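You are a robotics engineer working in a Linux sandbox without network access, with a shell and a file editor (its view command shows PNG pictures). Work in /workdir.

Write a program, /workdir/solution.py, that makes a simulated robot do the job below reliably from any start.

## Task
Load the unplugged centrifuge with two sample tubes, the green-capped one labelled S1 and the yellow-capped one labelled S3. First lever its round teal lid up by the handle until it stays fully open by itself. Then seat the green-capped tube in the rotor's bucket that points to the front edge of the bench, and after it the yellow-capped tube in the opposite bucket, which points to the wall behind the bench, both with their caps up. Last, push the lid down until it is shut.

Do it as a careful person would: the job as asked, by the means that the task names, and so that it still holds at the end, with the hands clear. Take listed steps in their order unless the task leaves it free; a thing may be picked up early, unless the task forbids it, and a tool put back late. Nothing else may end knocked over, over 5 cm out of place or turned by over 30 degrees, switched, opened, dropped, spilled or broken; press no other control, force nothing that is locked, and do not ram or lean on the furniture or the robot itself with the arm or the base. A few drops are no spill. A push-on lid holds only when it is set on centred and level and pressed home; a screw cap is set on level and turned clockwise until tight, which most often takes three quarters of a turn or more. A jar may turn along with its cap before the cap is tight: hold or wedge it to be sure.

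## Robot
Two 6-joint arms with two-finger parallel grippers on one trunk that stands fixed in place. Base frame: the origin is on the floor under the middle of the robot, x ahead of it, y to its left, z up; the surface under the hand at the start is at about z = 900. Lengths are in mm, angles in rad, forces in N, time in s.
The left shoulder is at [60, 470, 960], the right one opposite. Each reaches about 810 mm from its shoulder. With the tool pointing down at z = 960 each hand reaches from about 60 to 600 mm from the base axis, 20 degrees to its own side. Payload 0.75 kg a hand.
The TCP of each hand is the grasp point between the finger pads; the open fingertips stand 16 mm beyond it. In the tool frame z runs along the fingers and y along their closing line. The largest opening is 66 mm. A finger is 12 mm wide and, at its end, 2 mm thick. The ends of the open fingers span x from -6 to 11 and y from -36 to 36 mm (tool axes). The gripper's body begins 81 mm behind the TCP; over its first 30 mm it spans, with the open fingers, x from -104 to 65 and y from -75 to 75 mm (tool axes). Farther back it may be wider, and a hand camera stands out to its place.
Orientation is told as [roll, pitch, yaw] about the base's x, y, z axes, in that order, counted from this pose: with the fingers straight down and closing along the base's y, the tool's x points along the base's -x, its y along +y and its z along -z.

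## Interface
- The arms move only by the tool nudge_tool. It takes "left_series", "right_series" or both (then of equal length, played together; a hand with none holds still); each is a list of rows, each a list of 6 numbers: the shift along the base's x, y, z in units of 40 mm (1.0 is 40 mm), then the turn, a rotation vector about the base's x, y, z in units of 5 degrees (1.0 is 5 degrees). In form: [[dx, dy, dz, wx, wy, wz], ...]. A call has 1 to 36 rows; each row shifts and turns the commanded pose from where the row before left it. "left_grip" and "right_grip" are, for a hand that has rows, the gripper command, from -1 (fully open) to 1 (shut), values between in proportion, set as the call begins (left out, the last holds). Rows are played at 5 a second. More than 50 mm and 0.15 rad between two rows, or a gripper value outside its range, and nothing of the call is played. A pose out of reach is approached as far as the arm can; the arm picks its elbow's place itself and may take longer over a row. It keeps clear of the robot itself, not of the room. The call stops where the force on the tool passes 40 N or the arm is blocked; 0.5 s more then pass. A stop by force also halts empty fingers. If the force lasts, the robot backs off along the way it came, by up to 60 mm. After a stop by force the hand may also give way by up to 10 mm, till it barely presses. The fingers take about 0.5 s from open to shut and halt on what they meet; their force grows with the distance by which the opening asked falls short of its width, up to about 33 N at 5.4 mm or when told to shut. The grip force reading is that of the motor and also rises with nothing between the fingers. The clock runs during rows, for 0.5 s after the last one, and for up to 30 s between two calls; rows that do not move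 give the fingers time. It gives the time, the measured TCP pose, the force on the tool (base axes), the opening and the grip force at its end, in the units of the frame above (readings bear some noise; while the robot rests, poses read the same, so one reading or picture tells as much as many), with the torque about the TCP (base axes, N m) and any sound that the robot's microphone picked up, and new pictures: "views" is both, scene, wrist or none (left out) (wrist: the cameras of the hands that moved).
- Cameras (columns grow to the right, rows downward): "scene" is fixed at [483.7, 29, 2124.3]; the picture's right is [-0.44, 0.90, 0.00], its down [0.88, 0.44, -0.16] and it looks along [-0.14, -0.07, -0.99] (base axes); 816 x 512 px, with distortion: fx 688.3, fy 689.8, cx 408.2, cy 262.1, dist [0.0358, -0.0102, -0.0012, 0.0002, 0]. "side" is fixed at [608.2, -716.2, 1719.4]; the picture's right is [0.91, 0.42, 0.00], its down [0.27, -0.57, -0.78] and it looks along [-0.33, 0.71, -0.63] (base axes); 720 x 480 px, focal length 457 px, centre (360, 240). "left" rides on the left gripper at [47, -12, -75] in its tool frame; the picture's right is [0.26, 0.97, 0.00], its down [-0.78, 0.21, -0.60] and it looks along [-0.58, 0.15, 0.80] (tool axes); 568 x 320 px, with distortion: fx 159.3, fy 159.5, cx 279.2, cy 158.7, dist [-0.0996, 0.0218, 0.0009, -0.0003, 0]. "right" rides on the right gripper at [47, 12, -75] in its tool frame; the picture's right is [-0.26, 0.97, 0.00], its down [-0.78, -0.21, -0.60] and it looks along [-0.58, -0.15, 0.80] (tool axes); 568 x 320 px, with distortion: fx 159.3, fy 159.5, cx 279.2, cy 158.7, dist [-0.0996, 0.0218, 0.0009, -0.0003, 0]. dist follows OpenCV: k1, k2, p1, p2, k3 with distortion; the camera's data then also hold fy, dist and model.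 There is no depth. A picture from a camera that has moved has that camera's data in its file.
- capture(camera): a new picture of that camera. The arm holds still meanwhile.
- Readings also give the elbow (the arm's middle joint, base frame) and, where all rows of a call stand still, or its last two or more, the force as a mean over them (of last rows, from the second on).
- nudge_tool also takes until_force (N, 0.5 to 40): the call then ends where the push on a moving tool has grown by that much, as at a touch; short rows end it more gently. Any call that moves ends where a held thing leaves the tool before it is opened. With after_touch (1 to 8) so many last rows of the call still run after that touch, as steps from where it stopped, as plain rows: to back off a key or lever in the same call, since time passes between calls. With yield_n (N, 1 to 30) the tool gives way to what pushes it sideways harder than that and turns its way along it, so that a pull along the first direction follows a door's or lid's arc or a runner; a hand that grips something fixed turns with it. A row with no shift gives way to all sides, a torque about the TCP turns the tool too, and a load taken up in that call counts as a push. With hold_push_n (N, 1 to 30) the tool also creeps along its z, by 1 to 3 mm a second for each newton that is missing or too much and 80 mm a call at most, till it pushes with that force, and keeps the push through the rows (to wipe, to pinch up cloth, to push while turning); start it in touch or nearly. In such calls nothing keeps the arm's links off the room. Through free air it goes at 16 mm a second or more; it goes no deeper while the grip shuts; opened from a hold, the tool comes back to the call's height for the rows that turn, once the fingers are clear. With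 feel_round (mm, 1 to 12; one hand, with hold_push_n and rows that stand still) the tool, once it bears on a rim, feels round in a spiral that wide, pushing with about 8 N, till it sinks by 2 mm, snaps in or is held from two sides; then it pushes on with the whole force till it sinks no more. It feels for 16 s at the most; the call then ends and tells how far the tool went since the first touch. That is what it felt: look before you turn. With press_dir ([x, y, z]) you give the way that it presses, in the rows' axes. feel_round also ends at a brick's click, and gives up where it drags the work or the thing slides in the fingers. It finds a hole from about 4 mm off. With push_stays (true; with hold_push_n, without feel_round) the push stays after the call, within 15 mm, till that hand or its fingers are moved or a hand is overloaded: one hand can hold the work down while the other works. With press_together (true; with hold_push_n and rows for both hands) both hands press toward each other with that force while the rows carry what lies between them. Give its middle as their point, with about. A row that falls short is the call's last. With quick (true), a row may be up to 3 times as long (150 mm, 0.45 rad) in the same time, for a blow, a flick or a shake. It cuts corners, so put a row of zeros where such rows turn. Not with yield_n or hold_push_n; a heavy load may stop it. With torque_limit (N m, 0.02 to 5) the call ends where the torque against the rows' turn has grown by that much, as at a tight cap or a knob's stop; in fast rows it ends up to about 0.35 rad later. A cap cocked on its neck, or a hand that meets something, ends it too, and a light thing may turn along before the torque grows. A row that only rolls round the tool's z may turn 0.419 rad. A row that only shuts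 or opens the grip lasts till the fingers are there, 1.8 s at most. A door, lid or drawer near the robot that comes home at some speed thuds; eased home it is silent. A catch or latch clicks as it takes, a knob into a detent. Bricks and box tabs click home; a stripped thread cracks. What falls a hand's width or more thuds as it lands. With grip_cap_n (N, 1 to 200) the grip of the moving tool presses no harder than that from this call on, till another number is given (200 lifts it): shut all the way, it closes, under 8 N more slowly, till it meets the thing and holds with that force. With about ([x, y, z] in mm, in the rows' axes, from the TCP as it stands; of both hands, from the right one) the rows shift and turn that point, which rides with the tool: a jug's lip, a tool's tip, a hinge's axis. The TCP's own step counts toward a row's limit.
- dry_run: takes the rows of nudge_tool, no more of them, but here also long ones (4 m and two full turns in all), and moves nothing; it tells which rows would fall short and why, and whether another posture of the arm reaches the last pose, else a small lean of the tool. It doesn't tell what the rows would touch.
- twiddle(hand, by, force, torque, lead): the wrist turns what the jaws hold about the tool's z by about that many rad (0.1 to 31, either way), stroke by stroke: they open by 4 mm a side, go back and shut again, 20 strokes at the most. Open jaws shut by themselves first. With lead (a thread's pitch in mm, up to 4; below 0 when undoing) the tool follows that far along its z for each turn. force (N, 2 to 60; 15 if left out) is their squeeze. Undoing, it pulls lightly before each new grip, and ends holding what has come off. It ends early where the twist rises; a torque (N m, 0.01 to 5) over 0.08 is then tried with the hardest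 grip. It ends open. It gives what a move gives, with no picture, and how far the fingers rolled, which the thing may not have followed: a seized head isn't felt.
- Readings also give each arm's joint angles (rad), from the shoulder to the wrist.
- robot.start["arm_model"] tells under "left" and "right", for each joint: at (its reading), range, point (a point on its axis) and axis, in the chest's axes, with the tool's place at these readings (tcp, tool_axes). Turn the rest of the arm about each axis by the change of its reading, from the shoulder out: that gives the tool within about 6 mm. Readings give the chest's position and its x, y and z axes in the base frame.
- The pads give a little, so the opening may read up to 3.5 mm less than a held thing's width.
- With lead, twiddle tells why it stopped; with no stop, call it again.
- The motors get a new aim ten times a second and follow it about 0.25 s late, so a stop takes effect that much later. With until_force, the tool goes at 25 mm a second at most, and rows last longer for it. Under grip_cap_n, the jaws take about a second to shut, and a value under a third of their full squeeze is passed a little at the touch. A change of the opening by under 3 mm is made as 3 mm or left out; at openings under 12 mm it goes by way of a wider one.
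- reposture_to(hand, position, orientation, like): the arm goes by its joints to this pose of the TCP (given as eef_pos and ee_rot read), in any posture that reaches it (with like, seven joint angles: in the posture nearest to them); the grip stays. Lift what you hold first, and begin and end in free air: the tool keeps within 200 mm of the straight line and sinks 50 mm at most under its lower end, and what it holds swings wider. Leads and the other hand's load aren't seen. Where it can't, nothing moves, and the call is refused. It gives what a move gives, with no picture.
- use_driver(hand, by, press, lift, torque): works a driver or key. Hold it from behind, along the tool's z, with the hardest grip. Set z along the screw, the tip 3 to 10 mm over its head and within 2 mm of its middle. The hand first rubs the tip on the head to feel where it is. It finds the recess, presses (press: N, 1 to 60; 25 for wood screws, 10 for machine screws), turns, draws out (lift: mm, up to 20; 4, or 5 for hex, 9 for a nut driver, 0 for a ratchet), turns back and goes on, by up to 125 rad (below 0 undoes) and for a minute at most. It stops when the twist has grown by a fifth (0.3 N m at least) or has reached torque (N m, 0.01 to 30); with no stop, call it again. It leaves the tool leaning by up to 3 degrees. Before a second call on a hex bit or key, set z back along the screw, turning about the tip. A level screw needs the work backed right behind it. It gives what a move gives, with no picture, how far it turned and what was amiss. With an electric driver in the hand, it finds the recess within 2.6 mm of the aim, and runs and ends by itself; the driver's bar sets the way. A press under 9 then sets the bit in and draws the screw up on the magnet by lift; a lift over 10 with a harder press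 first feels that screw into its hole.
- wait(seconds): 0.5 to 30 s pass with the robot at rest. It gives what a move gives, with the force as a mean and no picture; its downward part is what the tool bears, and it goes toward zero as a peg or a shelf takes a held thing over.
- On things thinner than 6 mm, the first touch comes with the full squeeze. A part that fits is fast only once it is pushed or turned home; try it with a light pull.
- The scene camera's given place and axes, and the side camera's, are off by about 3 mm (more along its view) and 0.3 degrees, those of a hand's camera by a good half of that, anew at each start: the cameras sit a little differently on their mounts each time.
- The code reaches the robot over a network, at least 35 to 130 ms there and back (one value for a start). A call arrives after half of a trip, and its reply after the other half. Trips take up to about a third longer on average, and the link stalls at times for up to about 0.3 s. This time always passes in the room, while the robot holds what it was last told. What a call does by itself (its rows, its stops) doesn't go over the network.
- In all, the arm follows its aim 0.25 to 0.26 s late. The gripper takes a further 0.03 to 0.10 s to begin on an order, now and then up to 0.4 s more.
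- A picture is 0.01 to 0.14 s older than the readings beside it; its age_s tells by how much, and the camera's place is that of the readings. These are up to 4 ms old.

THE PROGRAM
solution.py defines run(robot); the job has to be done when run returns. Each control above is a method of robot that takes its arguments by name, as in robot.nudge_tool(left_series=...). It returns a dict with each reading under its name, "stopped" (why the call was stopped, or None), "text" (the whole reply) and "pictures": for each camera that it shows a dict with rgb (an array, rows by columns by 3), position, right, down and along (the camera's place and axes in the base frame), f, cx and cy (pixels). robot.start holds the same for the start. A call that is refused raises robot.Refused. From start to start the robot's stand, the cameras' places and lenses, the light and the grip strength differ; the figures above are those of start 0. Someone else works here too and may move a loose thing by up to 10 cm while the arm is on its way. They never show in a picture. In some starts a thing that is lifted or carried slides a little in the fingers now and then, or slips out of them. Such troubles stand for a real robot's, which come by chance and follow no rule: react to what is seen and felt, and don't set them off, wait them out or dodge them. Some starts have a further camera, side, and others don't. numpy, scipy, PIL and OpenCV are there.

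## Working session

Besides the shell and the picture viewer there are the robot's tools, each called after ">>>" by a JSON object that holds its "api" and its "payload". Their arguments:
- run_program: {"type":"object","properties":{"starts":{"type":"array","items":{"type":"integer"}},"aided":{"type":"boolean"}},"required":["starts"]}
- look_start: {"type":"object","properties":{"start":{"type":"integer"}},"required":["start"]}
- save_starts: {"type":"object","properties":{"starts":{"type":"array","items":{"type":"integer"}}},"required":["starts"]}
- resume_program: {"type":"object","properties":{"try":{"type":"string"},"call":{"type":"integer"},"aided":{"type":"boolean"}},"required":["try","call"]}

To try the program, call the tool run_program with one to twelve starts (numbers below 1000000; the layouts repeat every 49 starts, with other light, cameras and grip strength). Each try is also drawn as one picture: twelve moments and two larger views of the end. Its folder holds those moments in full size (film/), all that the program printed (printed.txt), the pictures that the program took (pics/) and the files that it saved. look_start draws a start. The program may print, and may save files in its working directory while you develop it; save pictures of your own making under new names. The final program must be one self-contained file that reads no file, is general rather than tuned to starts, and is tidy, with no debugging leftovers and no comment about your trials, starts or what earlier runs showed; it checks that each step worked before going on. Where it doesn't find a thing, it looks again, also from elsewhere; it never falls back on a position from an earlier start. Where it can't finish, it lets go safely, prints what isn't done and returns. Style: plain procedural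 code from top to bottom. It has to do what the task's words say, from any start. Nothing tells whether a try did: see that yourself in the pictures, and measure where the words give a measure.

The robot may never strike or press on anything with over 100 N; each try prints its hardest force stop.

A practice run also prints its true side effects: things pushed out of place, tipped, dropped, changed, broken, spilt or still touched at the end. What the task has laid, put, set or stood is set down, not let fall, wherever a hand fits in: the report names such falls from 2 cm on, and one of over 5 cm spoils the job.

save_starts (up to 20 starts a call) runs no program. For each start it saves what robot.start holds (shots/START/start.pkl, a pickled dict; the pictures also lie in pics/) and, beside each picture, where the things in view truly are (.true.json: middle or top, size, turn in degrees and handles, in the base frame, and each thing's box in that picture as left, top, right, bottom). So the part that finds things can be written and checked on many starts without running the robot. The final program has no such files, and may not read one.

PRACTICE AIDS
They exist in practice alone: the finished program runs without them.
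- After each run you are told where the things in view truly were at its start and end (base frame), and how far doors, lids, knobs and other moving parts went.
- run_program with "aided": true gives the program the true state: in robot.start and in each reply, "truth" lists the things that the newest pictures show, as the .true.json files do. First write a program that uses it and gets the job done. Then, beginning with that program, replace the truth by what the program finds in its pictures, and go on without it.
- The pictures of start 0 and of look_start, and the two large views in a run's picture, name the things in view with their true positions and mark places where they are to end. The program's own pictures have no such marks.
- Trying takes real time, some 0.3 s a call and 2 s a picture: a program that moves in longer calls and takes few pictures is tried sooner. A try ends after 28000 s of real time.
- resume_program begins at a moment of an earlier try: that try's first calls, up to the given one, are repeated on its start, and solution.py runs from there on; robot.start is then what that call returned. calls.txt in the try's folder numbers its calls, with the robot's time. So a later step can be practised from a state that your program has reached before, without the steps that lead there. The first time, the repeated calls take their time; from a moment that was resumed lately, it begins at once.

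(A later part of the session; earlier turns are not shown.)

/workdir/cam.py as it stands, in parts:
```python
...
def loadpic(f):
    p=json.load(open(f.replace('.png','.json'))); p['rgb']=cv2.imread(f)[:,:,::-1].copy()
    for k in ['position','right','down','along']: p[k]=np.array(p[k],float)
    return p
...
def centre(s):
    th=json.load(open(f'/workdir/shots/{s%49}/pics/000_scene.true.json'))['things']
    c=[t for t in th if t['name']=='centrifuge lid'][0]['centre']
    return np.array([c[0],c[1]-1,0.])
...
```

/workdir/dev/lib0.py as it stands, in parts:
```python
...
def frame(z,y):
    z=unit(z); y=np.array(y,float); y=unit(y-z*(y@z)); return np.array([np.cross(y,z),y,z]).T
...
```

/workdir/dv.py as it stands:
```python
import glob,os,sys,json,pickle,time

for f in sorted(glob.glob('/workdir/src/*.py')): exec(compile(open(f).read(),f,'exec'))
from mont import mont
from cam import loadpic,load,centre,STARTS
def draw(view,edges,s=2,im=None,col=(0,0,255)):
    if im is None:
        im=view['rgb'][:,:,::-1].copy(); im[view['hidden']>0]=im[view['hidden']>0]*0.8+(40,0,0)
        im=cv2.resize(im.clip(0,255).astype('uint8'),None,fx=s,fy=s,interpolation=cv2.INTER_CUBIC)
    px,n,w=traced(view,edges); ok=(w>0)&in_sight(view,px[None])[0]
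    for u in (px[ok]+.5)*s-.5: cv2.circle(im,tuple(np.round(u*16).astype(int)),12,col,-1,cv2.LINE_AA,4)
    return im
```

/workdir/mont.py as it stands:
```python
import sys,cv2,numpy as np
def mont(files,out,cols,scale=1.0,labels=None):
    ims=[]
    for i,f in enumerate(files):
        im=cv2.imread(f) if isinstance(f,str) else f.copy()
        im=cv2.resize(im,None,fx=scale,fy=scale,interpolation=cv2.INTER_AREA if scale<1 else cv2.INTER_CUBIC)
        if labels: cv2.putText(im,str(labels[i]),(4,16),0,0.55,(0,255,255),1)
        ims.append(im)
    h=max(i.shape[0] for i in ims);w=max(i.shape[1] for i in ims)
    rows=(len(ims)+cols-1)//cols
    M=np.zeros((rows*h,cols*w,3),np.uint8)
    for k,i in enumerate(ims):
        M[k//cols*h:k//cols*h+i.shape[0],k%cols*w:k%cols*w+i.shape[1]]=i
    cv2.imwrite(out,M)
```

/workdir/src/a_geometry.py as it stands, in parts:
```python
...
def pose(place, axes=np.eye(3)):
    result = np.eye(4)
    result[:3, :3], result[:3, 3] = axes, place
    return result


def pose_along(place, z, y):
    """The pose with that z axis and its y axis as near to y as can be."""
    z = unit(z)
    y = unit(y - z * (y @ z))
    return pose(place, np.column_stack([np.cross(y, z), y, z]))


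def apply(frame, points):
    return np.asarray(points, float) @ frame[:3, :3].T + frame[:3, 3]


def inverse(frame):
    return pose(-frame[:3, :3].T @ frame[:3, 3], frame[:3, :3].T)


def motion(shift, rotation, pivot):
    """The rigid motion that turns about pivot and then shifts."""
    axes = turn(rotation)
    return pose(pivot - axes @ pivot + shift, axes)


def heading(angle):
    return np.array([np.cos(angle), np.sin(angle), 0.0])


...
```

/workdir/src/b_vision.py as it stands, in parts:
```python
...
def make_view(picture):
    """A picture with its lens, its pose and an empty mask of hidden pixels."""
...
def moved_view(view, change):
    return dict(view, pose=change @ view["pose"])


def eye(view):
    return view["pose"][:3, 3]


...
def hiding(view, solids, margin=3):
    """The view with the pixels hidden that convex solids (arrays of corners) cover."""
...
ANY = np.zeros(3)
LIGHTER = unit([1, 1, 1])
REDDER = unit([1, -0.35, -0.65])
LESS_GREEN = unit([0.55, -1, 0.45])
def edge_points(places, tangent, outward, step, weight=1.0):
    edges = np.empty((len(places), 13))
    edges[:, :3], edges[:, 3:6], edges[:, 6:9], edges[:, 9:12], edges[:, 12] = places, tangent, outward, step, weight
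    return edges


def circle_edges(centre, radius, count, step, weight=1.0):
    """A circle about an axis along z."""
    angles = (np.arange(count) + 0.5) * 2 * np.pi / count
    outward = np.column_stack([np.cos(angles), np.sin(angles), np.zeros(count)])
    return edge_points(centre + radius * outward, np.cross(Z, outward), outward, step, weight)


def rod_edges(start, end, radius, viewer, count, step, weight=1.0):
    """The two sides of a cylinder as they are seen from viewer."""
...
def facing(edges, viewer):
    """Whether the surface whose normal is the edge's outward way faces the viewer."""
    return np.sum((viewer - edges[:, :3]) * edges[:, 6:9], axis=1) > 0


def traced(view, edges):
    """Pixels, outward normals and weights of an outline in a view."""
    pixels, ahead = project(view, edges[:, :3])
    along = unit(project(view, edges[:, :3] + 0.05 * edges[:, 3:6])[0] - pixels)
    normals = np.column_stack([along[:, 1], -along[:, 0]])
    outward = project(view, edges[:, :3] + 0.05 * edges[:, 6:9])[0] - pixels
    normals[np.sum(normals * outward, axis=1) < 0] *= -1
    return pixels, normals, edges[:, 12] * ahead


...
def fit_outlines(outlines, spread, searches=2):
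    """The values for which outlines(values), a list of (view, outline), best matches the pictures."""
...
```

>>> {"api": "run_program", "payload": {"starts": [0,1,4,6,22,36], "aided": true}}

```text
start 0: the program ran to its end; ended at 99 s after 66 calls; force stops 1, the hardest at 45 N; side effects: tube stand was pushed out of place; picture: runs/013_start0/film.png
truly, at the start (base frame, mm): centrifuge lid middle [440.0, 51.0, 1063.0], turned to -0.0 degrees (shut 0.0, open 100.0); sample tube middle [422.0, -200.0, 938.0], turned -90.0 degrees; left centrifuge bucket top [385.0, 50.0, 980.0], turned 0.0 degrees; sample tube middle [422.0, -320.0, 938.0], turned -90.0 degrees; notebook cover middle [390.0, 500.0, 912.0], turned to -0.0 degrees (shut 0.0, open 175.0); notebook middle [390.0, 500.0, 905.0], turned -90.0 degrees; tube cap middle [393.0, -320.0, 938.0], turned -90.0 degrees; bench centrifuge cord middle [457.0, 328.0, 911.0]; tube stand middle [440.0, -260.0, 915.0], turned -90.0 degrees; marker pen middle [550.0, 500.0, 909.0], turned -90.0 degrees; tube cap middle [393.0, -200.0, 938.0], turned -90.0 degrees
truly, at the end (base frame, mm): centrifuge lid middle [440.0, 51.0, 1063.0], turned to -0.0 degrees (shut 0.0, open 100.0); sample tube middle [361.0, -205.0, 909.0], turned -40.0 degrees; left centrifuge bucket top [385.0, 50.0, 980.0], turned 0.0 degrees; sample tube middle [427.0, -404.0, 938.0], turned -125.0 degrees; tube cap middle [402.0, -387.0, 938.0], turned -125.0 degrees; notebook cover middle [390.0, 500.0, 912.0], turned to -0.0 degrees (shut 0.0, open 175.0); notebook middle [390.0, 500.0, 905.0], turned -90.0 degrees; bench centrifuge cord middle [457.0, 328.0, 911.0]; tube stand middle [492.0, -355.0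, 915.0], turned -127.0 degrees; tube cap middle [342.0, -228.0, 909.0], turned -40.0 degrees; marker pen middle [550.0, 500.0, 909.0], turned -90.0 degrees
truly, parts that move: centrifuge lid turns from 0 (shut) to 100 (open) degrees: -0 at the start, -0 to -0 on the way, -0 at the end; notebook cover turns from 0 (shut) to 175 (open) degrees: -0 at the start, -0 to -0 on the way, -0 at the end; centrifuge start button slides from 0 (shut) to 3 (open) mm: -0 at the start, -0 to -0 on the way, -0 at the end; centrifuge stop button slides from 0 (shut) to 3 (open) mm: -0 at the start, -0 to -0 on the way, -0 at the end; centrifuge mains switch turns from -12 (shut) to 12 (open) degrees: -12 at the start, -12 to -12 on the way, -12 at the end; centrifuge rotor turns from 0 (shut) to 360 (open) degrees: -0 at the start, -0 to -0 on the way, -0 at the end

start 1: the program ran to its end; ended at 109 s after 70 calls; force stops 0; side effects: none; picture: runs/013_start1/film.png
truly, at the start (base frame, mm): centrifuge lid middle [590.0, 101.0, 1063.0], turned to -0.0 degrees (shut 0.0, open 100.0); sample tube middle [572.0, -150.0, 938.0], turned -90.0 degrees; sample tube middle [572.0, -270.0, 938.0], turned -90.0 degrees; notebook cover middle [540.0, 550.0, 912.0], turned to -0.0 degrees (shut 0.0, open 175.0); notebook middle [540.0, 550.0, 905.0], turned -90.0 degrees; tube cap middle [543.0, -270.0, 938.0], turned -90.0 degrees; bench centrifuge cord middle [607.0, 378.0, 911.0]
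truly, at the end (base frame, mm): centrifuge lid middle [590.0, 101.0, 1063.0], turned to -0.0 degrees (shut 0.0, open 100.0); sample tube middle [510.0, -157.0, 909.0], turned -36.0 degrees; sample tube middle [562.0, -352.0, 909.0], turned -120.0 degrees; notebook cover middle [540.0, 550.0, 912.0], turned to -0.0 degrees (shut 0.0, open 175.0); notebook middle [540.0, 550.0, 905.0], turned -90.0 degrees; tube cap middle [536.0, -336.0, 909.0], turned -120.0 degrees; bench centrifuge cord middle [607.0, 378.0, 911.0]; tube cap middle [493.0, -181.0, 909.0], turned -36.0 degrees; tube stand middle [589.0, -226.0, 915.0], turned -90.0 degrees
truly, parts that move: centrifuge lid turns from 0 (shut) to 100 (open) degrees: -0 at the start, -0 to -0 on the way, -0 at the end; notebook cover turns from 0 (shut) to 175 (open) degrees: -0 at the start, -0 to -0 on the way, -0 at the end; centrifuge start button slides from 0 (shut) to 3 (open) mm: -0 at the start, -0 to -0 on the way, -0 at the end; centrifuge stop button slides from 0 (shut) to 3 (open) mm: -0 at the start, -0 to -0 on the way, -0 at the end; centrifuge mains switch turns from -12 (shut) to 12 (open) degrees: -12 at the start, -12 to -12 on the way, -12 at the end; centrifuge rotor turns from 0 (shut) to 360 (open) degrees: -0 at the start, -0 to -0 on the way, -0 at the end; lid lock bolt slides from 0 (shut) to 20 (open) mm: -0 at the start, -0 to -0 on the way, -0 at the end

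start 4: the program ran to its end; ended at 102 s after 68 calls; force stops 1, the hardest at 42 N; side effects: tube stand was pushed out of place; picture: runs/013_start4/film.png
truly, at the start (base frame, mm): centrifuge lid middle [440.0, 151.0, 1063.0], turned to -0.0 degrees (shut 0.0, open 100.0); sample tube middle [422.0, -100.0, 938.0], turned -90.0 degrees; sample tube middle [422.0, -220.0, 938.0], turned -90.0 degrees; notebook cover middle [390.0, 600.0, 912.0], turned to -0.0 degrees (shut 0.0, open 175.0); bench centrifuge cord middle [457.0, 428.0, 911.0]; notebook middle [390.0, 600.0, 905.0], turned -90.0 degrees; tube cap middle [393.0, -220.0, 938.0], turned -90.0 degrees; marker pen middle [550.0, 600.0, 909.0], turned -90.0 degrees; centrifuge rotor middle [440.0, 150.0, 994.0], turned to -0.0 degrees (shut 0.0, open 360.0); bench centrifuge middle [440.0, 152.0, 976.0], turned 0.0 degrees; gas manifold middle [622.0, -615.0, 994.0], turned -90.0 degrees; tube stand middle [440.0, -160.0, 915.0], turned -90.0 degrees; vial head middle [669.0, -583.0, 998.0], turned -90.0 degrees; vial head middle [661.0, -646.0, 1000.0], turned -90.0 degrees; tube cap middle [393.0, -100.0, 938.0], turned -90.0 degrees
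truly, at the end (base frame, mm): centrifuge lid middle [440.0, 151.0, 1063.0], turned to -0.0 degrees (shut 0.0, open 100.0); sample tube middle [358.0, -106.0, 909.0], turned -40.0 degrees; left centrifuge bucket top [385.0, 150.0, 980.0], turned 0.0 degrees; sample tube middle [425.0, -302.0, 938.0], turned -122.0 degrees; notebook cover middle [390.0, 600.0, 912.0], turned to -0.0 degrees (shut 0.0, open 175.0); bench centrifuge cord middle [457.0, 428.0, 911.0]; notebook middle [390.0, 600.0, 905.0], turned -90.0 degrees; tube cap middle [400.0, -286.0, 938.0], turned -122.0 degrees; tube stand middle [486.0, -251.0, 915.0], turned -125.0 degrees; marker pen middle [550.0, 600.0, 909.0], turned -90.0 degrees; centrifuge rotor middle [440.0, 150.0, 994.0], turned to -0.0 degrees (shut 0.0, open 360.0); bench centrifuge middle [440.0, 152.0, 976.0], turned 0.0 degrees; gas manifold middle [622.0, -615.0, 994.0], turned -90.0 degrees; vial head middle [669.0, -583.0, 998.0], turned -90.0 degrees; tube cap middle [339.0, -129.0, 909.0], turned -40.0 degrees; vial head middle [661.0, -646.0, 1000.0], turned -90.0 degrees
truly, parts that move: centrifuge lid turns from 0 (shut) to 100 (open) degrees: -0 at the start, -0 to -0 on the way, -0 at the end; notebook cover turns from 0 (shut) to 175 (open) degrees: -0 at the start, -0 to -0 on the way, -0 at the end; centrifuge rotor turns from 0 (shut) to 360 (open) degrees: -0 at the start, -0 to -0 on the way, -0 at the end; centrifuge start button slides from 0 (shut) to 3 (open) mm: -0 at the start, -0 to -0 on the way, -0 at the end; centrifuge stop button slides from 0 (shut) to 3 (open) mm: -0 at the start, -0 to -0 on the way, -0 at the end; centrifuge mains switch turns from -12 (shut) to 12 (open) degrees: -12 at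 the start, -12 to -12 on the way, -12 at the end

start 6: the program ran to its end; ended at 100 s after 61 calls; force stops 0; side effects: none; picture: runs/013_start6/film.png
truly, at the start (base frame, mm): centrifuge lid middle [440.0, 51.0, 1063.0], turned to -0.0 degrees (shut 0.0, open 100.0); sample tube middle [422.0, -200.0, 938.0], turned -90.0 degrees; sample tube middle [422.0, -320.0, 938.0], turned -90.0 degrees; notebook cover middle [390.0, 500.0, 912.0], turned to -0.0 degrees (shut 0.0, open 175.0); notebook middle [390.0, 500.0, 905.0], turned -90.0 degrees; tube cap middle [393.0, -320.0, 938.0], turned -90.0 degrees; bench centrifuge cord middle [457.0, 328.0, 911.0]; tube stand middle [440.0, -260.0, 915.0], turned -90.0 degrees; marker pen middle [550.0, 500.0, 909.0], turned -90.0 degrees; tube cap middle [393.0, -200.0, 938.0], turned -90.0 degrees
truly, at the end (base frame, mm): centrifuge lid middle [440.0, 51.0, 1063.0], turned to -0.0 degrees (shut 0.0, open 100.0); sample tube middle [356.0, -206.0, 909.0], turned -36.0 degrees; sample tube middle [420.0, -399.0, 909.0], turned -122.0 degrees; notebook cover middle [390.0, 500.0, 912.0], turned to -0.0 degrees (shut 0.0, open 175.0); notebook middle [390.0, 500.0, 905.0], turned -90.0 degrees; tube cap middle [395.0, -382.0, 909.0], turned -122.0 degrees; bench centrifuge cord middle [457.0, 328.0, 911.0]; tube stand middle [441.0, -274.0, 915.0], turned -90.0 degrees; tube cap middle [339.0, -230.0, 909.0], turned -36.0 degrees; marker pen middle [550.0, 500.0, 909.0], turned -90.0 degrees
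truly, parts that move: centrifuge lid turns from 0 (shut) to 100 (open) degrees: -0 at the start, -0 to -0 on the way, -0 at the end; notebook cover turns from 0 (shut) to 175 (open) degrees: -0 at the start, -0 to -0 on the way, -0 at the end; centrifuge stop button slides from 0 (shut) to 3 (open) mm: -0 at the start, -0 to -0 on the way, -0 at the end; centrifuge mains switch turns from -12 (shut) to 12 (open) degrees: -12 at the start, -12 to -12 on the way, -12 at the end; centrifuge rotor turns from 0 (shut) to 360 (open) degrees: -0 at the start, -0 to -0 on the way, -0 at the end; centrifuge start button slides from 0 (shut) to 3 (open) mm: -0 at the start, -0 to -0 on the way, -0 at the end; lid lock bolt slides from 0 (shut) to 20 (open) mm: -0 at the start, -0 to -0 on the way, -0 at the end

start 22: the program ran to its end; ended at 111 s after 71 calls; force stops 1, the hardest at 52 N; side effects: tube stand was pushed out of place; picture: runs/013_start22/film.png
truly, at the start (base frame, mm): centrifuge lid middle [540.0, 51.0, 1063.0], turned to -0.0 degrees (shut 0.0, open 100.0); sample tube middle [522.0, -200.0, 938.0], turned -90.0 degrees; sample tube middle [522.0, -320.0, 938.0], turned -90.0 degrees; notebook cover middle [490.0, 500.0, 912.0], turned to -0.0 degrees (shut 0.0, open 175.0); notebook middle [490.0, 500.0, 905.0], turned -90.0 degrees; tube cap middle [493.0, -320.0, 938.0], turned -90.0 degrees; bench centrifuge cord middle [557.0, 328.0, 911.0]; tube cap middle [493.0, -200.0, 938.0], turned -90.0 degrees; tube stand middle [540.0, -260.0, 915.0], turned -90.0 degrees; marker pen middle [650.0, 500.0, 909.0], turned -90.0 degrees
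truly, at the end (base frame, mm): centrifuge lid middle [540.0, 51.0, 1063.0], turned to -0.0 degrees (shut 0.0, open 100.0); sample tube middle [458.0, -205.0, 909.0], turned -40.0 degrees; sample tube middle [515.0, -387.0, 938.0], turned -128.0 degrees; tube cap middle [491.0, -368.0, 938.0], turned -128.0 degrees; notebook cover middle [490.0, 500.0, 912.0], turned to -0.0 degrees (shut 0.0, open 175.0); notebook middle [490.0, 500.0, 905.0], turned -90.0 degrees; tube cap middle [439.0, -228.0, 909.0], turned -40.0 degrees; tube stand middle [573.0, -343.0, 915.0], turned -129.0 degrees; bench centrifuge cord middle [557.0, 328.0, 911.0]; marker pen middle [650.0, 500.0, 909.0], turned -90.0 degrees
truly, parts that move: centrifuge lid turns from 0 (shut) to 100 (open) degrees: -0 at the start, -0 to -0 on the way, -0 at the end; notebook cover turns from 0 (shut) to 175 (open) degrees: -0 at the start, -0 to -0 on the way, -0 at the end; centrifuge start button slides from 0 (shut) to 3 (open) mm: -0 at the start, -0 to -0 on the way, -0 at the end; centrifuge stop button slides from 0 (shut) to 3 (open) mm: -0 at the start, -0 to -0 on the way, -0 at the end; centrifuge mains switch turns from -12 (shut) to 12 (open) degrees: -12 at the start, -12 to -12 on the way, -12 at the end; centrifuge rotor turns from 0 (shut) to 360 (open) degrees: -0 at the start, -0 to -0 on the way, -0 at the end

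start 36: the program ran to its end; ended at 114 s after 74 calls; force stops 0; side effects: none; picture: runs/013_start36/film.png
truly, at the start (base frame, mm): centrifuge lid middle [540.0, 51.0, 1063.0], turned to -0.0 degrees (shut 0.0, open 100.0); sample tube middle [522.0, -200.0, 938.0], turned -90.0 degrees; sample tube middle [522.0, -320.0, 938.0], turned -90.0 degrees; notebook cover middle [490.0, 500.0, 912.0], turned to -0.0 degrees (shut 0.0, open 175.0); notebook middle [490.0, 500.0, 905.0], turned -90.0 degrees; tube cap middle [493.0, -320.0, 938.0], turned -90.0 degrees; bench centrifuge cord middle [557.0, 328.0, 911.0]; tube cap middle [493.0, -200.0, 938.0], turned -90.0 degrees; tube stand middle [540.0, -260.0, 915.0], turned -90.0 degrees; marker pen middle [650.0, 500.0, 909.0], turned -90.0 degrees
truly, at the end (base frame, mm): centrifuge lid middle [540.0, 51.0, 1063.0], turned to -0.0 degrees (shut 0.0, open 100.0); sample tube middle [454.0, -207.0, 909.0], turned -40.0 degrees; sample tube middle [513.0, -404.0, 909.0], turned -127.0 degrees; notebook cover middle [490.0, 500.0, 912.0], turned to -0.0 degrees (shut 0.0, open 175.0); notebook middle [490.0, 500.0, 905.0], turned -90.0 degrees; tube cap middle [488.0, -388.0, 909.0], turned -127.0 degrees; tube cap middle [435.0, -230.0, 909.0], turned -40.0 degrees; bench centrifuge cord middle [557.0, 328.0, 911.0]; tube stand middle [543.0, -244.0, 915.0], turned -90.0 degrees; marker pen middle [650.0, 500.0, 909.0], turned -90.0 degrees
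truly, parts that move: centrifuge lid turns from 0 (shut) to 100 (open) degrees: -0 at the start, -0 to -0 on the way, -0 at the end; notebook cover turns from 0 (shut) to 175 (open) degrees: -0 at the start, -0 to -0 on the way, -0 at the end; centrifuge start button slides from 0 (shut) to 3 (open) mm: -0 at the start, -0 to -0 on the way, -0 at the end; centrifuge stop button slides from 0 (shut) to 3 (open) mm: -0 at the start, -0 to -0 on the way, -0 at the end; centrifuge mains switch turns from -12 (shut) to 12 (open) degrees: -12 at the start, -12 to -12 on the way, -12 at the end; centrifuge rotor turns from 0 (shut) to 360 (open) degrees: -0 at the start, -0 to -0 on the way, -0 at the end; lid lock bolt slides from 0 (shut) to 20 (open) mm: -0 at the start, -0 to -0 on the way, -0 at the end
```

```bash
cd /workdir && grep -v carry runs/013_start0/printed.txt | grep . | cut -c1-200; for s in 1 4 6 22 36; do echo == $s; grep -E "gripped|  \[|real" runs/013_start$s/printed.txt | cut -c1-200; done; ls runs/013_start0/pics | grep png | tr '\n' ' '; python -c "
from dv import *
f=sorted(glob.glob('runs/013_start6/pics/*_right.png'))[1:]
mont(f[:12],'m.png',3,1,[x[-13:] for x in f])"
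```

```text
[4]  right t 7.1 [ 414.6 -199.7 1035.3] err [0.4 0.3 0.8] [ 0.  -0.2  0.2] F [-1.3, -1.4, 2.6] gap 66.0 q [0.77, 0.1, 1.58, -0.28, 1.19, 0.83]
[7]  right t 9.5 [ 419.9 -200.2  977.2] err [-1.  -0.2 -0.7] [-0.1 -0.  -0.2] F [1.3, 2.7, 6.1] gap 66.0 q [0.76, 0.15, 1.7, -0.31, 1.02, 0.89]
[14]  right t 17.1 [ 434.8 -199.   950.6] err [0.8 1.  5.2] [ 0.5 -0.3  0.3] F [-6.7, -1.9, 20.2] gap 35.9 q [0.73, 0.21, 1.72, -0.31, 0.93, 0.88]
[16] gripped right t 19.8 [ 436.8 -202.1  950.1] err [ 2.8 -2.1  4.7] [ 0.5 -0.2 -0.2] F [-8.8, -7.1, 18.5] gap 14.7 q [0.72, 0.21, 1.72, -0.31, 0.93, 0.88]
[17] up right t 21.5 [ 433.6 -201.7  977.6] err [ -0.4  -1.7 -17.8] [-1.   2.3 -0.5] F [-0.3, -0.5, -8.0] gap 14.7 q [0.73, 0.21, 1.62, -0.27, 1.08, 0.83]
[40]  right t 59.2 [ 414.5 -319.4 1034.7] err [0.3 0.6 0.2] [-0.1 -0.2 -0. ] F [12.4, 7.6, 4.3] gap 65.8 q [0.5, -0.13, 1.85, -0.21, 1.08, 0.56]
[42]  right t 60.6 [ 421.7 -319.1  977.2] err [ 0.8  0.9 -0.7] [-0.  -0.  -0.2] F [0.7, 1.6, 6.9] gap 65.8 q [0.49, -0.06, 1.97, -0.23, 0.9, 0.6]
[45]  right t 64.4 [ 433.7 -320.7  945.9] err [-0.3 -0.7  0.5] [0.  0.2 0. ] F [-0.1, 2.2, 10.2] gap 35.6 q [0.46, 0.01, 2.0, -0.23, 0.8, 0.6]
[47] gripped right t 67.2 [ 435.5 -322.   945.6] err [ 1.5 -2.   0.2] [ 0.1 -0.4 -0.1] F [4.5, 3.1, 11.3] gap 15.4 q [0.46, 0.01, 2.0, -0.24, 0.79, 0.6]
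[48] up right t 69.0 [ 433.5 -321.7  990.4] err [-0.5 -1.7 -5. ] [-0.4  0.4 -0.1] F [1.0, 0.3, -11.2] gap 15.4 q [0.46, -0.04, 1.9, -0.21, 0.95, 0.56]
  [58] t=88.9 stopped in row 11 (right hand): the force on the tool passed its limit at 45 N (the readings are from after the stop); the commanded pose is now the measured one 
real 126 calls 66
== 1
[16] gripped right t 21.7 [ 584.5 -148.2  948.3] err [0.5 1.8 2.9] [ 0.4 -0.5  0. ] F [-16.6, -10.8, 1.8] gap 14.8 q [0.62, 0.77, 0.81, -0.23, 1.24, 0.66]
[51] gripped right t 74.8 [ 584.2 -267.2  948.5] err [0.2 2.8 3.1] [ 0.5 -0.2  0.1] F [-10.5, -4.8, 7.2] gap 14.8 q [0.42, 0.51, 1.27, -0.17, 1.02, 0.49]
real 129 calls 70
== 4
[16] gripped right t 20.5 [ 437.2 -101.   950.2] err [ 3.2 -1.   4.8] [ 0.1 -0.5  0.2] F [-4.4, -3.8, 16.6] gap 14.8 q [0.89, 0.45, 1.36, -0.34, 1.1, 1.0]
[49] gripped right t 70.1 [ 435.9 -221.3  946.8] err [ 1.9 -1.3  1.4] [ 0.2 -0.3 -0.1] F [-0.4, -1.2, 6.5] gap 15.4 q [0.69, 0.18, 1.78, -0.31, 0.9, 0.85]
  [60] t=91.8 stopped in row 11 (right hand): the force on the tool passed its limit at 42 N (the readings are from after the stop); the commanded pose is now the measured one 
real 133 calls 68
== 6
[13] gripped right t 17.8 [ 435.1 -199.8  946. ] err [1.1 0.2 0.6] [ 0.4 -0.4 -0.1] F [3.4, 4.6, 9.2] gap 14.7 q [0.73, 0.22, 1.73, -0.32, 0.92, 0.89]
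[42] gripped right t 65.5 [ 434.5 -319.4  946.3] err [0.5 0.6 0.9] [ 0.4 -0.2 -0.1] F [1.1, 3.5, 10.3] gap 14.8 q [0.46, 0.01, 2.0, -0.23, 0.79, 0.6]
real 114 calls 61
== 22
[16] gripped right t 21.0 [ 536.2 -201.8  949.5] err [ 2.2 -1.8  4.1] [ 0.1 -0.6 -0.1] F [0.6, 0.0, 18.8] gap 14.8 q [0.59, 0.47, 1.33, -0.25, 1.03, 0.69]
[51] gripped right t 75.1 [ 533.  -321.2  947. ] err [-1.  -1.2  1.6] [-0.3  0.1  0.3] F [9.0, 1.3, 12.6] gap 15.5 q [0.36, 0.29, 1.62, -0.17, 0.89, 0.44]
  [63] t=98.5 stopped in row 2 (right hand): the force on the tool passed its limit at 52 N (the readings are from after the stop); the commanded pose is now the measured one 
real 130 calls 71
== 36
[20] gripped right t 25.1 [ 535.2 -201.9  947.7] err [ 1.2 -1.9  2.3] [-0.2 -0.2 -0.3] F [-10.2, -8.6, 5.1] gap 14.8 q [0.59, 0.47, 1.32, -0.25, 1.04, 0.69]
[55] gripped right t 79.6 [ 536.4 -321.2  947.9] err [ 2.4 -1.2  2.5] [-0.4 -0.6  0.5] F [6.2, 1.8, 15.7] gap 15.0 q [0.36, 0.29, 1.61, -0.18, 0.88, 0.43]
real 137 calls 74
000_left.png 000_right.png 000_scene.png 000_side.png 006_right.png 009_right.png 018_right.png 021_right.png 030_right.png 040_right.png 043_right.png 050_right.png 052_right.png 056_right.png 060_right.png 069_right.png 077_right.png 079_right.png 081_scene.png 
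```

View /workdir/m.png

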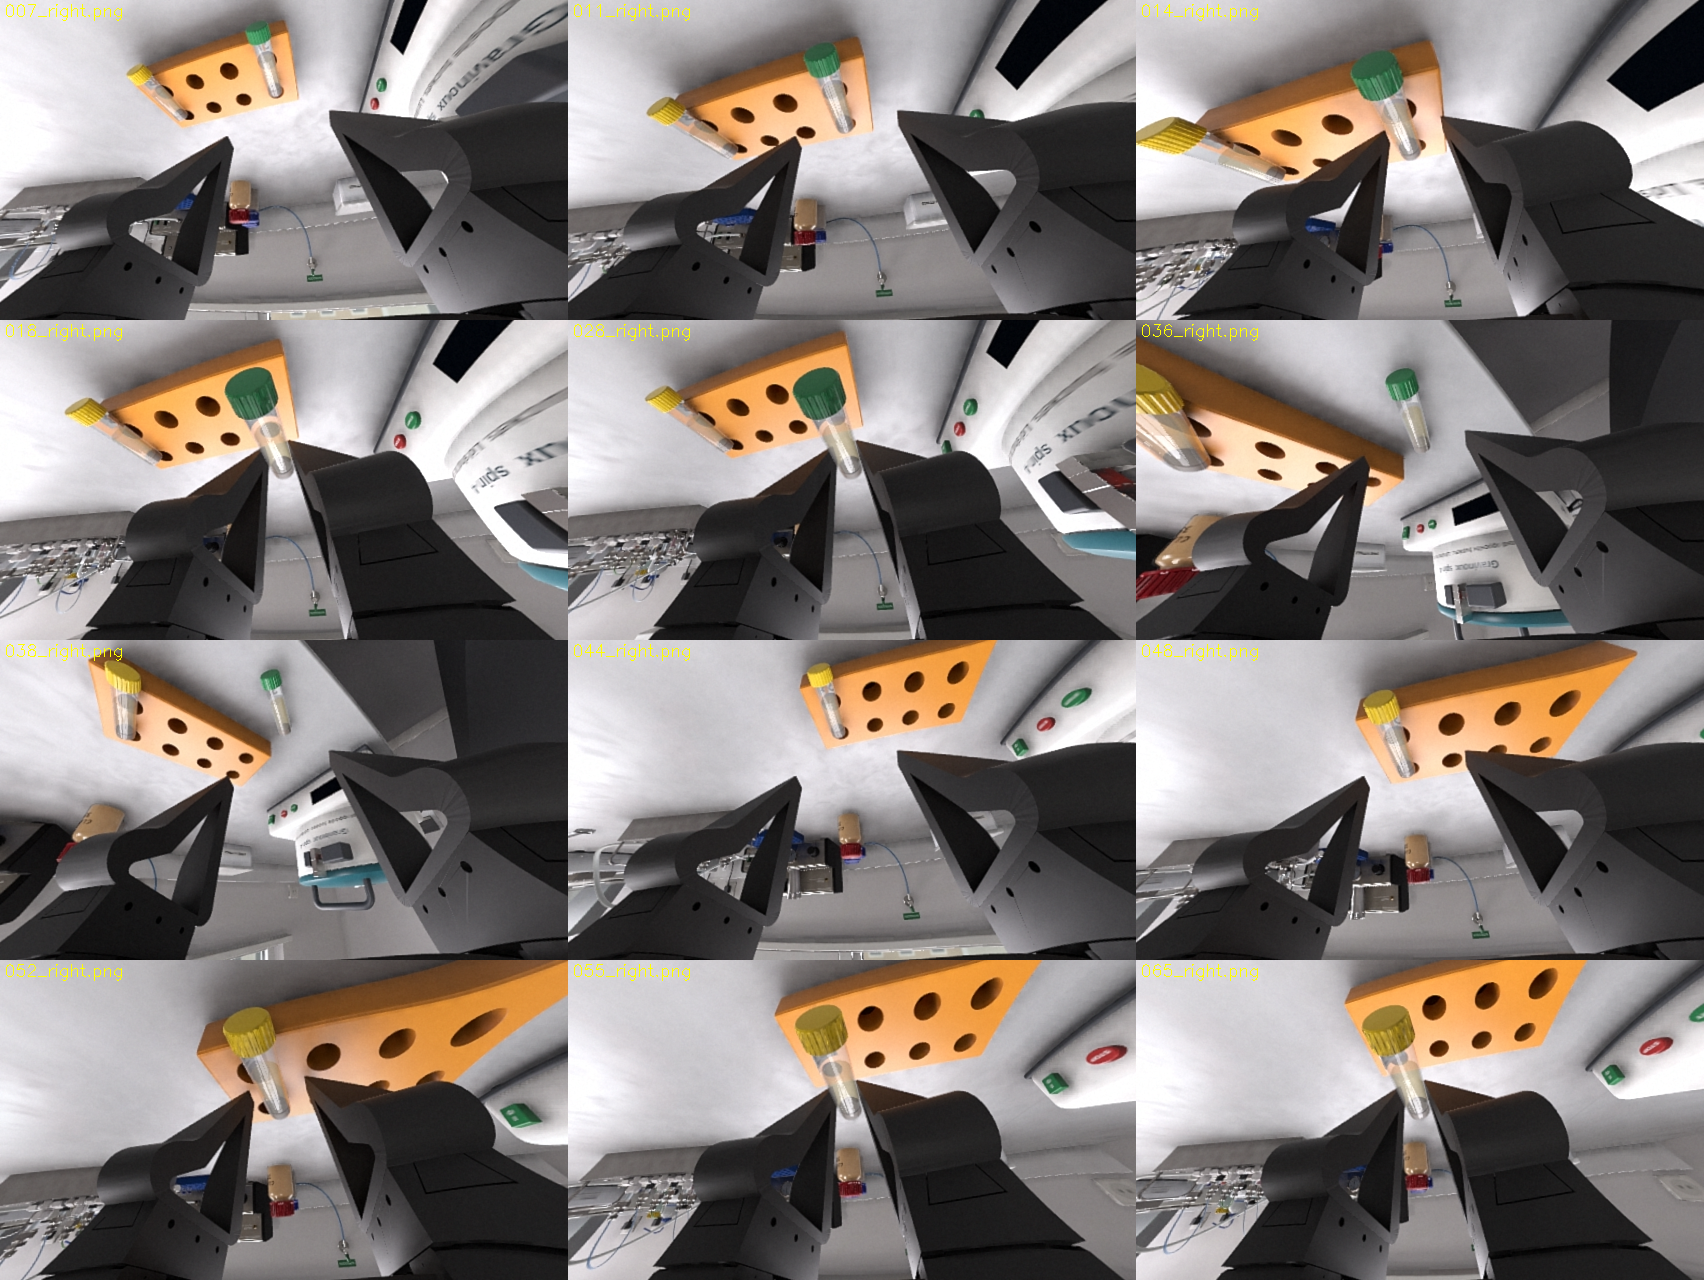

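```bash
cd /workdir && python -c "
from dv import *
ims=[]
for s in [0,1,4,22,36]:
    f=sorted(glob.glob(f'runs/013_start{s}/pics/*_right.png'))[1:]
    for k in (0,1,3,5,6,8,10): ims.append(cv2.imread(f[k])[15:165,200:315])
mont(ims,'m.png',7,2)"
```

```text
(no output)
```

View /workdir/m.png

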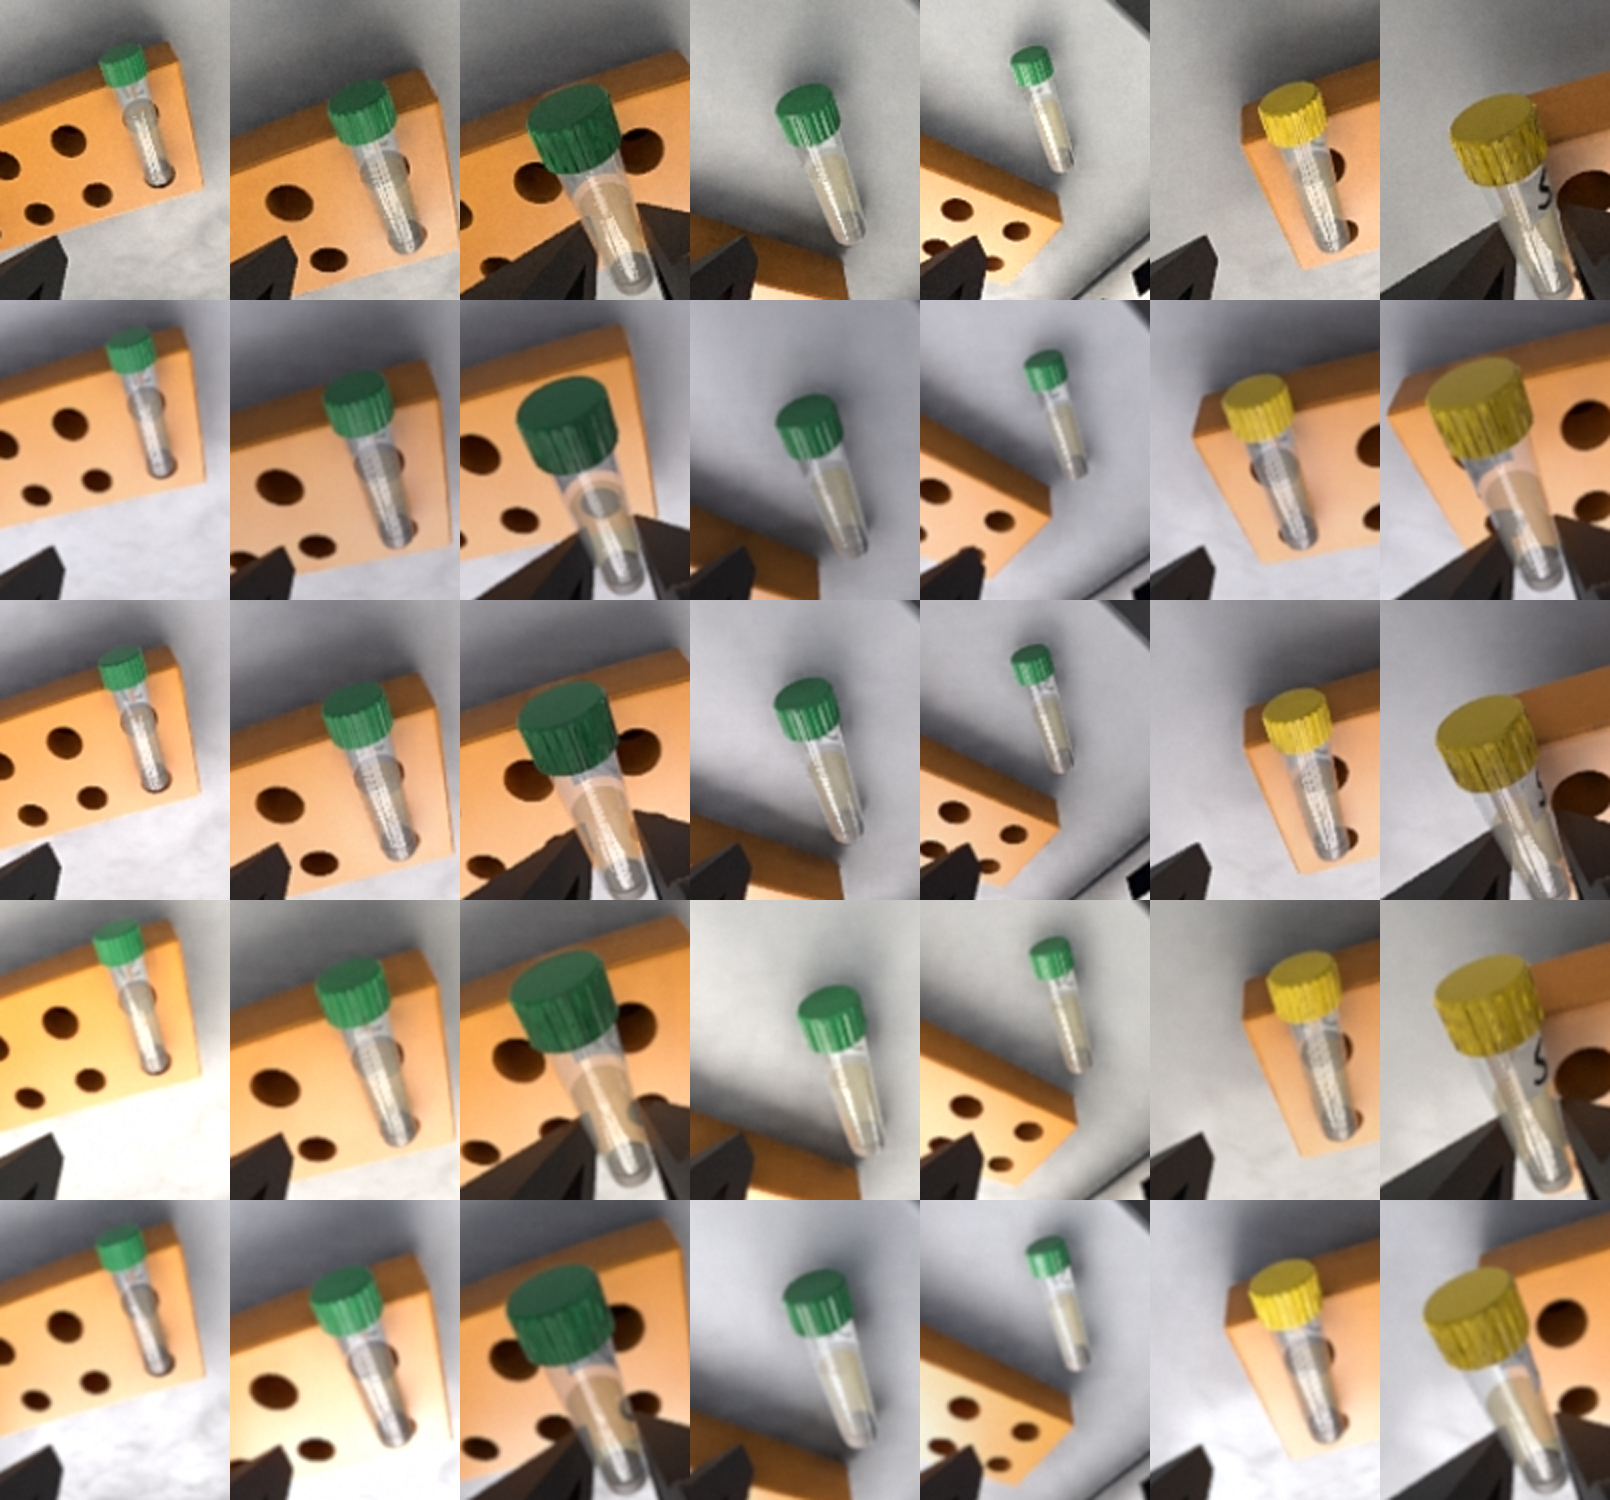

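```bash
cd /workdir && python - <<'E'
s=open('src/b_vision.py').read()
s=s.replace('''def traced(view, edges):''','''def end_edges(centre, radius, way, viewer, count, step, weight=1.0):
    """The outline of the upper (way 1) or lower (way -1) end of a cylinder along z, seen from viewer."""
    edges = circle_edges(centre, radius, count, step, weight)
    edges[:, 12] *= facing(edges, viewer) != (way * (viewer - centre)[2] > 0)
    edges[:, 6:9] += way * Z
    return edges


def traced(view, edges):''')
s=s.replace('''def eye(view):''','''def seen_from(frame, view):
    """The view in the coordinates of a thing that has that pose."""
    return moved_view(view, inverse(frame))


def eye(view):''')
open('src/b_vision.py','w').write(s)
E
cat > src/d_shapes.py <<'E'

# ---------------------------------------------------------------- the shapes of the things, each in its own frame

BENCH = 900.0

# The stand: origin on the bench under its middle, y along its long side.
STAND_SIZE = np.array([80.0, 170.0, 30.0])
STAND_HOLES = [np.array([x, y, STAND_SIZE[2]]) for x in (-19, 19) for y in (-60, -20, 20, 60)]
HOLE_RADIUS = 9.0

# A tube: origin in the middle of its cap, z from the foot to the cap.
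CAP_RADIUS, CAP_HALF_HEIGHT = 9.5, 5.0
TUBE_RADIUS, TUBE_FOOT = 8.0, -61.5


def box(low, high):
    return np.array([[x, y, z] for x in (low[0], high[0]) for y in (low[1], high[1]) for z in (low[2], high[2])], float)


def drum(radius, low, high):
    return np.array([radius * heading(a) + z * Z for a in np.arange(12) * np.pi / 6 for z in (low, high)])


def finger_solids(opening):
    """The fingers in the tool's frame."""
    finger = np.array([[x, y, z] for xs, ys, z in (((-6, 6), (0, 2), 17), ((-12, 19), (6, 20), -38),
                                                   ((-22, 25), (8, 27), -55), ((-22, 22), (8, 45), -81))
                       for x in xs for y in ys]) + opening / 2 * Y
    return [finger, finger * [1, -1, 1]]


def tube_solids():
    return [drum(CAP_RADIUS, -CAP_HALF_HEIGHT, CAP_HALF_HEIGHT), drum(TUBE_RADIUS, TUBE_FOOT, 0)]


def placed(frame, solids):
    return [apply(frame, corners) for corners in solids]


def stand_outline(view):
    edges = [circle_edges(hole, HOLE_RADIUS, 12, LIGHTER) for hole in STAND_HOLES]
    for outward in (X, Y, -X, -Y):
        along = np.cross(Z, outward)
        side = STAND_SIZE * (outward / 2 + np.outer(np.linspace(-0.45, 0.45, 12), along))
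        top = edge_points(side + STAND_SIZE * Z, along, outward + Z, -REDDER)
        edges.append(edge_points(side, along, outward - Z, -REDDER, 0.3 * facing(top, eye(view))))
        top[:, 12] = ~facing(top, eye(view))
        edges.append(top)
    return view, np.vstack(edges)


def tube_outline(view):
    viewer, top = eye(view), CAP_HALF_HEIGHT * Z
    return view, np.vstack([
        rod_edges(-0.8 * top, 0.8 * top, CAP_RADIUS, viewer, 5, LESS_GREEN),
        end_edges(top, CAP_RADIUS, 1, viewer, 24, LESS_GREEN),
        end_edges(-top, CAP_RADIUS, -1, viewer, 24, LESS_GREEN),
        rod_edges(-12 * Z, (TUBE_FOOT + 4) * Z, TUBE_RADIUS, viewer, 16, ANY)])
E
cat > x3.py <<'E'
from dv import *
ims=[]
for s in [0,1,4,6,22,36]:
    f=sorted(glob.glob(f'runs/013_start{s}/pics/*_right.png'))[1:]
    S=pose(centre(s)+[0,-310,900])
    T=[pose_along(centre(s)+[-47,y,938],-X,Y) for y in(-250,-370)]
    for k in (0,1,2):
        v=make_view(loadpic(f[k]));v['hidden'][150:]=1
        w=hiding(v,placed(T[0],tube_solids())+placed(T[1],tube_solids()),2)
        cam=lambda v,x:moved_view(v,motion(x[:3],x[3:6],eye(v)))
        t=time.time();fit=fit_outlines(lambda x:[stand_outline(seen_from(S,cam(w,x)))],[6]*3+[.05]*3);x=fit['values']
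        tcp=apply(v['pose'],[-.3,-5.7,89.2])
        c=cam(v,x)
        tb=lambda x:motion(x[:3],x[3]*Z+x[4]*Y,T[0][:3,3])@T[0]
        g=fit_outlines(lambda x:[tube_outline(seen_from(tb(x),c))],[3,3,3,.05,.05],1)
        print(s,k,x[:3],np.degrees(x[3:]),'tcp',apply(motion(x[:3],x[3:],eye(v)),tcp)-tcp,round(fit['share'],2),round(time.time()-t,2),g['values'][:3],np.degrees(g['values'][3:]),round(g['share'],2))
        if k==1: ims.append(draw(*tube_outline(seen_from(tb(g['values']),c)),3,draw(*stand_outline(seen_from(S,cam(w,x))),3),(255,0,0))[50:520,200:1000])
mont(ims,'m.png',2)
E
python x3.py
```

```text
0 0 [-0.4 -3.   4.8] [ 2.6  2.6 -0.8] tcp [-3.  -1.5  1.1] 0.82 0.44 [ 0.9 -0.2 -3.9] [0.  0.6] 0.66
0 1 [ 0.1 -4.   4.6] [ 2.9  2.1 -1.6] tcp [-2.2 -3.2  1.3] 0.7 0.42 [ 1.1 -0.3 -2.8] [-0.2  0.8] 0.63
0 2 [-5.5 -5.9  3.3] [ 2.3  1.4 -1.3] tcp [-7.  -5.5  1.2] 0.6 0.41 [ 1.6 -2.1 -3.5] [0.7 1.8] 0.6
1 0 [-3.8 -1.1  1.9] [-1.2 -0.   2. ] tcp [-3.3  0.4  2.2] 0.8 0.43 [ 0.3 -0.  -3. ] [0.3 1.2] 0.65
1 1 [-2.7 -1.   1.6] [-1.2  0.1  1.9] tcp [-2.4  0.3  1.7] 0.75 0.4 [ 0.8 -0.1 -1.8] [0.3 0.6] 0.62
1 2 [-2.1 -1.5  2.1] [-1.5  1.7  2.4] tcp [-3.1  0.   0.3] 0.77 0.4 [ 1.4 -2.  -1.5] [1.  2.9] 0.53
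4 0 [ 1.2 -4.2  2.2] [2.2 2.9 1.3] tcp [-1.2 -0.6 -1.9] 0.83 0.44 [ 0.5  0.1 -2.9] [-0.   0.4] 0.68
4 1 [ 1.8 -3.8  1.4] [2.  2.7 0.3] tcp [-0.7 -1.6 -2.3] 0.7 0.43 [ 0.9  0.2 -2.4] [-0.2  0.6] 0.67
4 2 [ 1.  -6.1  2.6] [2.  4.6 0.4] tcp [-3.3 -3.6 -3.3] 0.73 0.43 [ 1.3 -1.6 -1.1] [-0.2  1.3] 0.55
6 0 [-1.3  5.8  1.4] [-1.6 -2.   0.8] tcp [0.7 5.3 4.4] 0.85 0.45 [ 0.9 -0.2 -2.8] [0.1 0.2] 0.62
6 1 [-2.8  4.7  1.8] [-1.1 -2.2  1.4] tcp [-0.6  5.5  4.8] 0.76 0.48 [ 0.8 -0.3 -1.9] [0.3 0.5] 0.62
6 2 [ 0.7  5.1 -0.5] [-2.2 -0.9  0.9] tcp [1.7 4.2 1.1] 0.78 0.48 [ 3.2 -3.1 -3.6] [-0.2  2.6] 0.56
22 0 [ 2.5 -0.1  1.5] [0.6 0.2 0.5] tcp [2.4 1.  1.2] 0.74 0.45 [ 0.3  0.5 -3.8] [0.  1.3] 0.6
22 1 [ 3.  -2.3  0.3] [ 0.9 -0.1  0.3] tcp [ 3.1 -1.1  0.2] 0.7 0.47 [ 0.9 -0.1 -3.1] [0.  1.6] 0.63
22 2 [ 2.9 -3.8  1.5] [1.  1.1 0.3] tcp [ 1.9 -2.6 -0.1] 0.75 0.47 [ 0.7 -1.7 -1.4] [0.4 2. ] 0.55
36 0 [-0.8  3.9  1.2] [ 0.2 -0.2 -0.5] tcp [-0.7  3.5  1.4] 0.71 0.44 [ 0.2  0.2 -3.6] [0.3 1.2] 0.68
36 1 [0.1 2.3 2.2] [ 0.9  0.3 -0.6] tcp [-0.3  2.3  1.6] 0.71 0.44 [ 0.9  0.  -2.7] [-0.2  2.6] 0.64
36 2 [ 3.1  4.4 -2.2] [-0.7  0.3 -1.7] tcp [ 2.4  1.6 -2.4] 0.7 0.47 [ 2.8 -2.6 -3.8] [-0.7  0.3] 0.53
```

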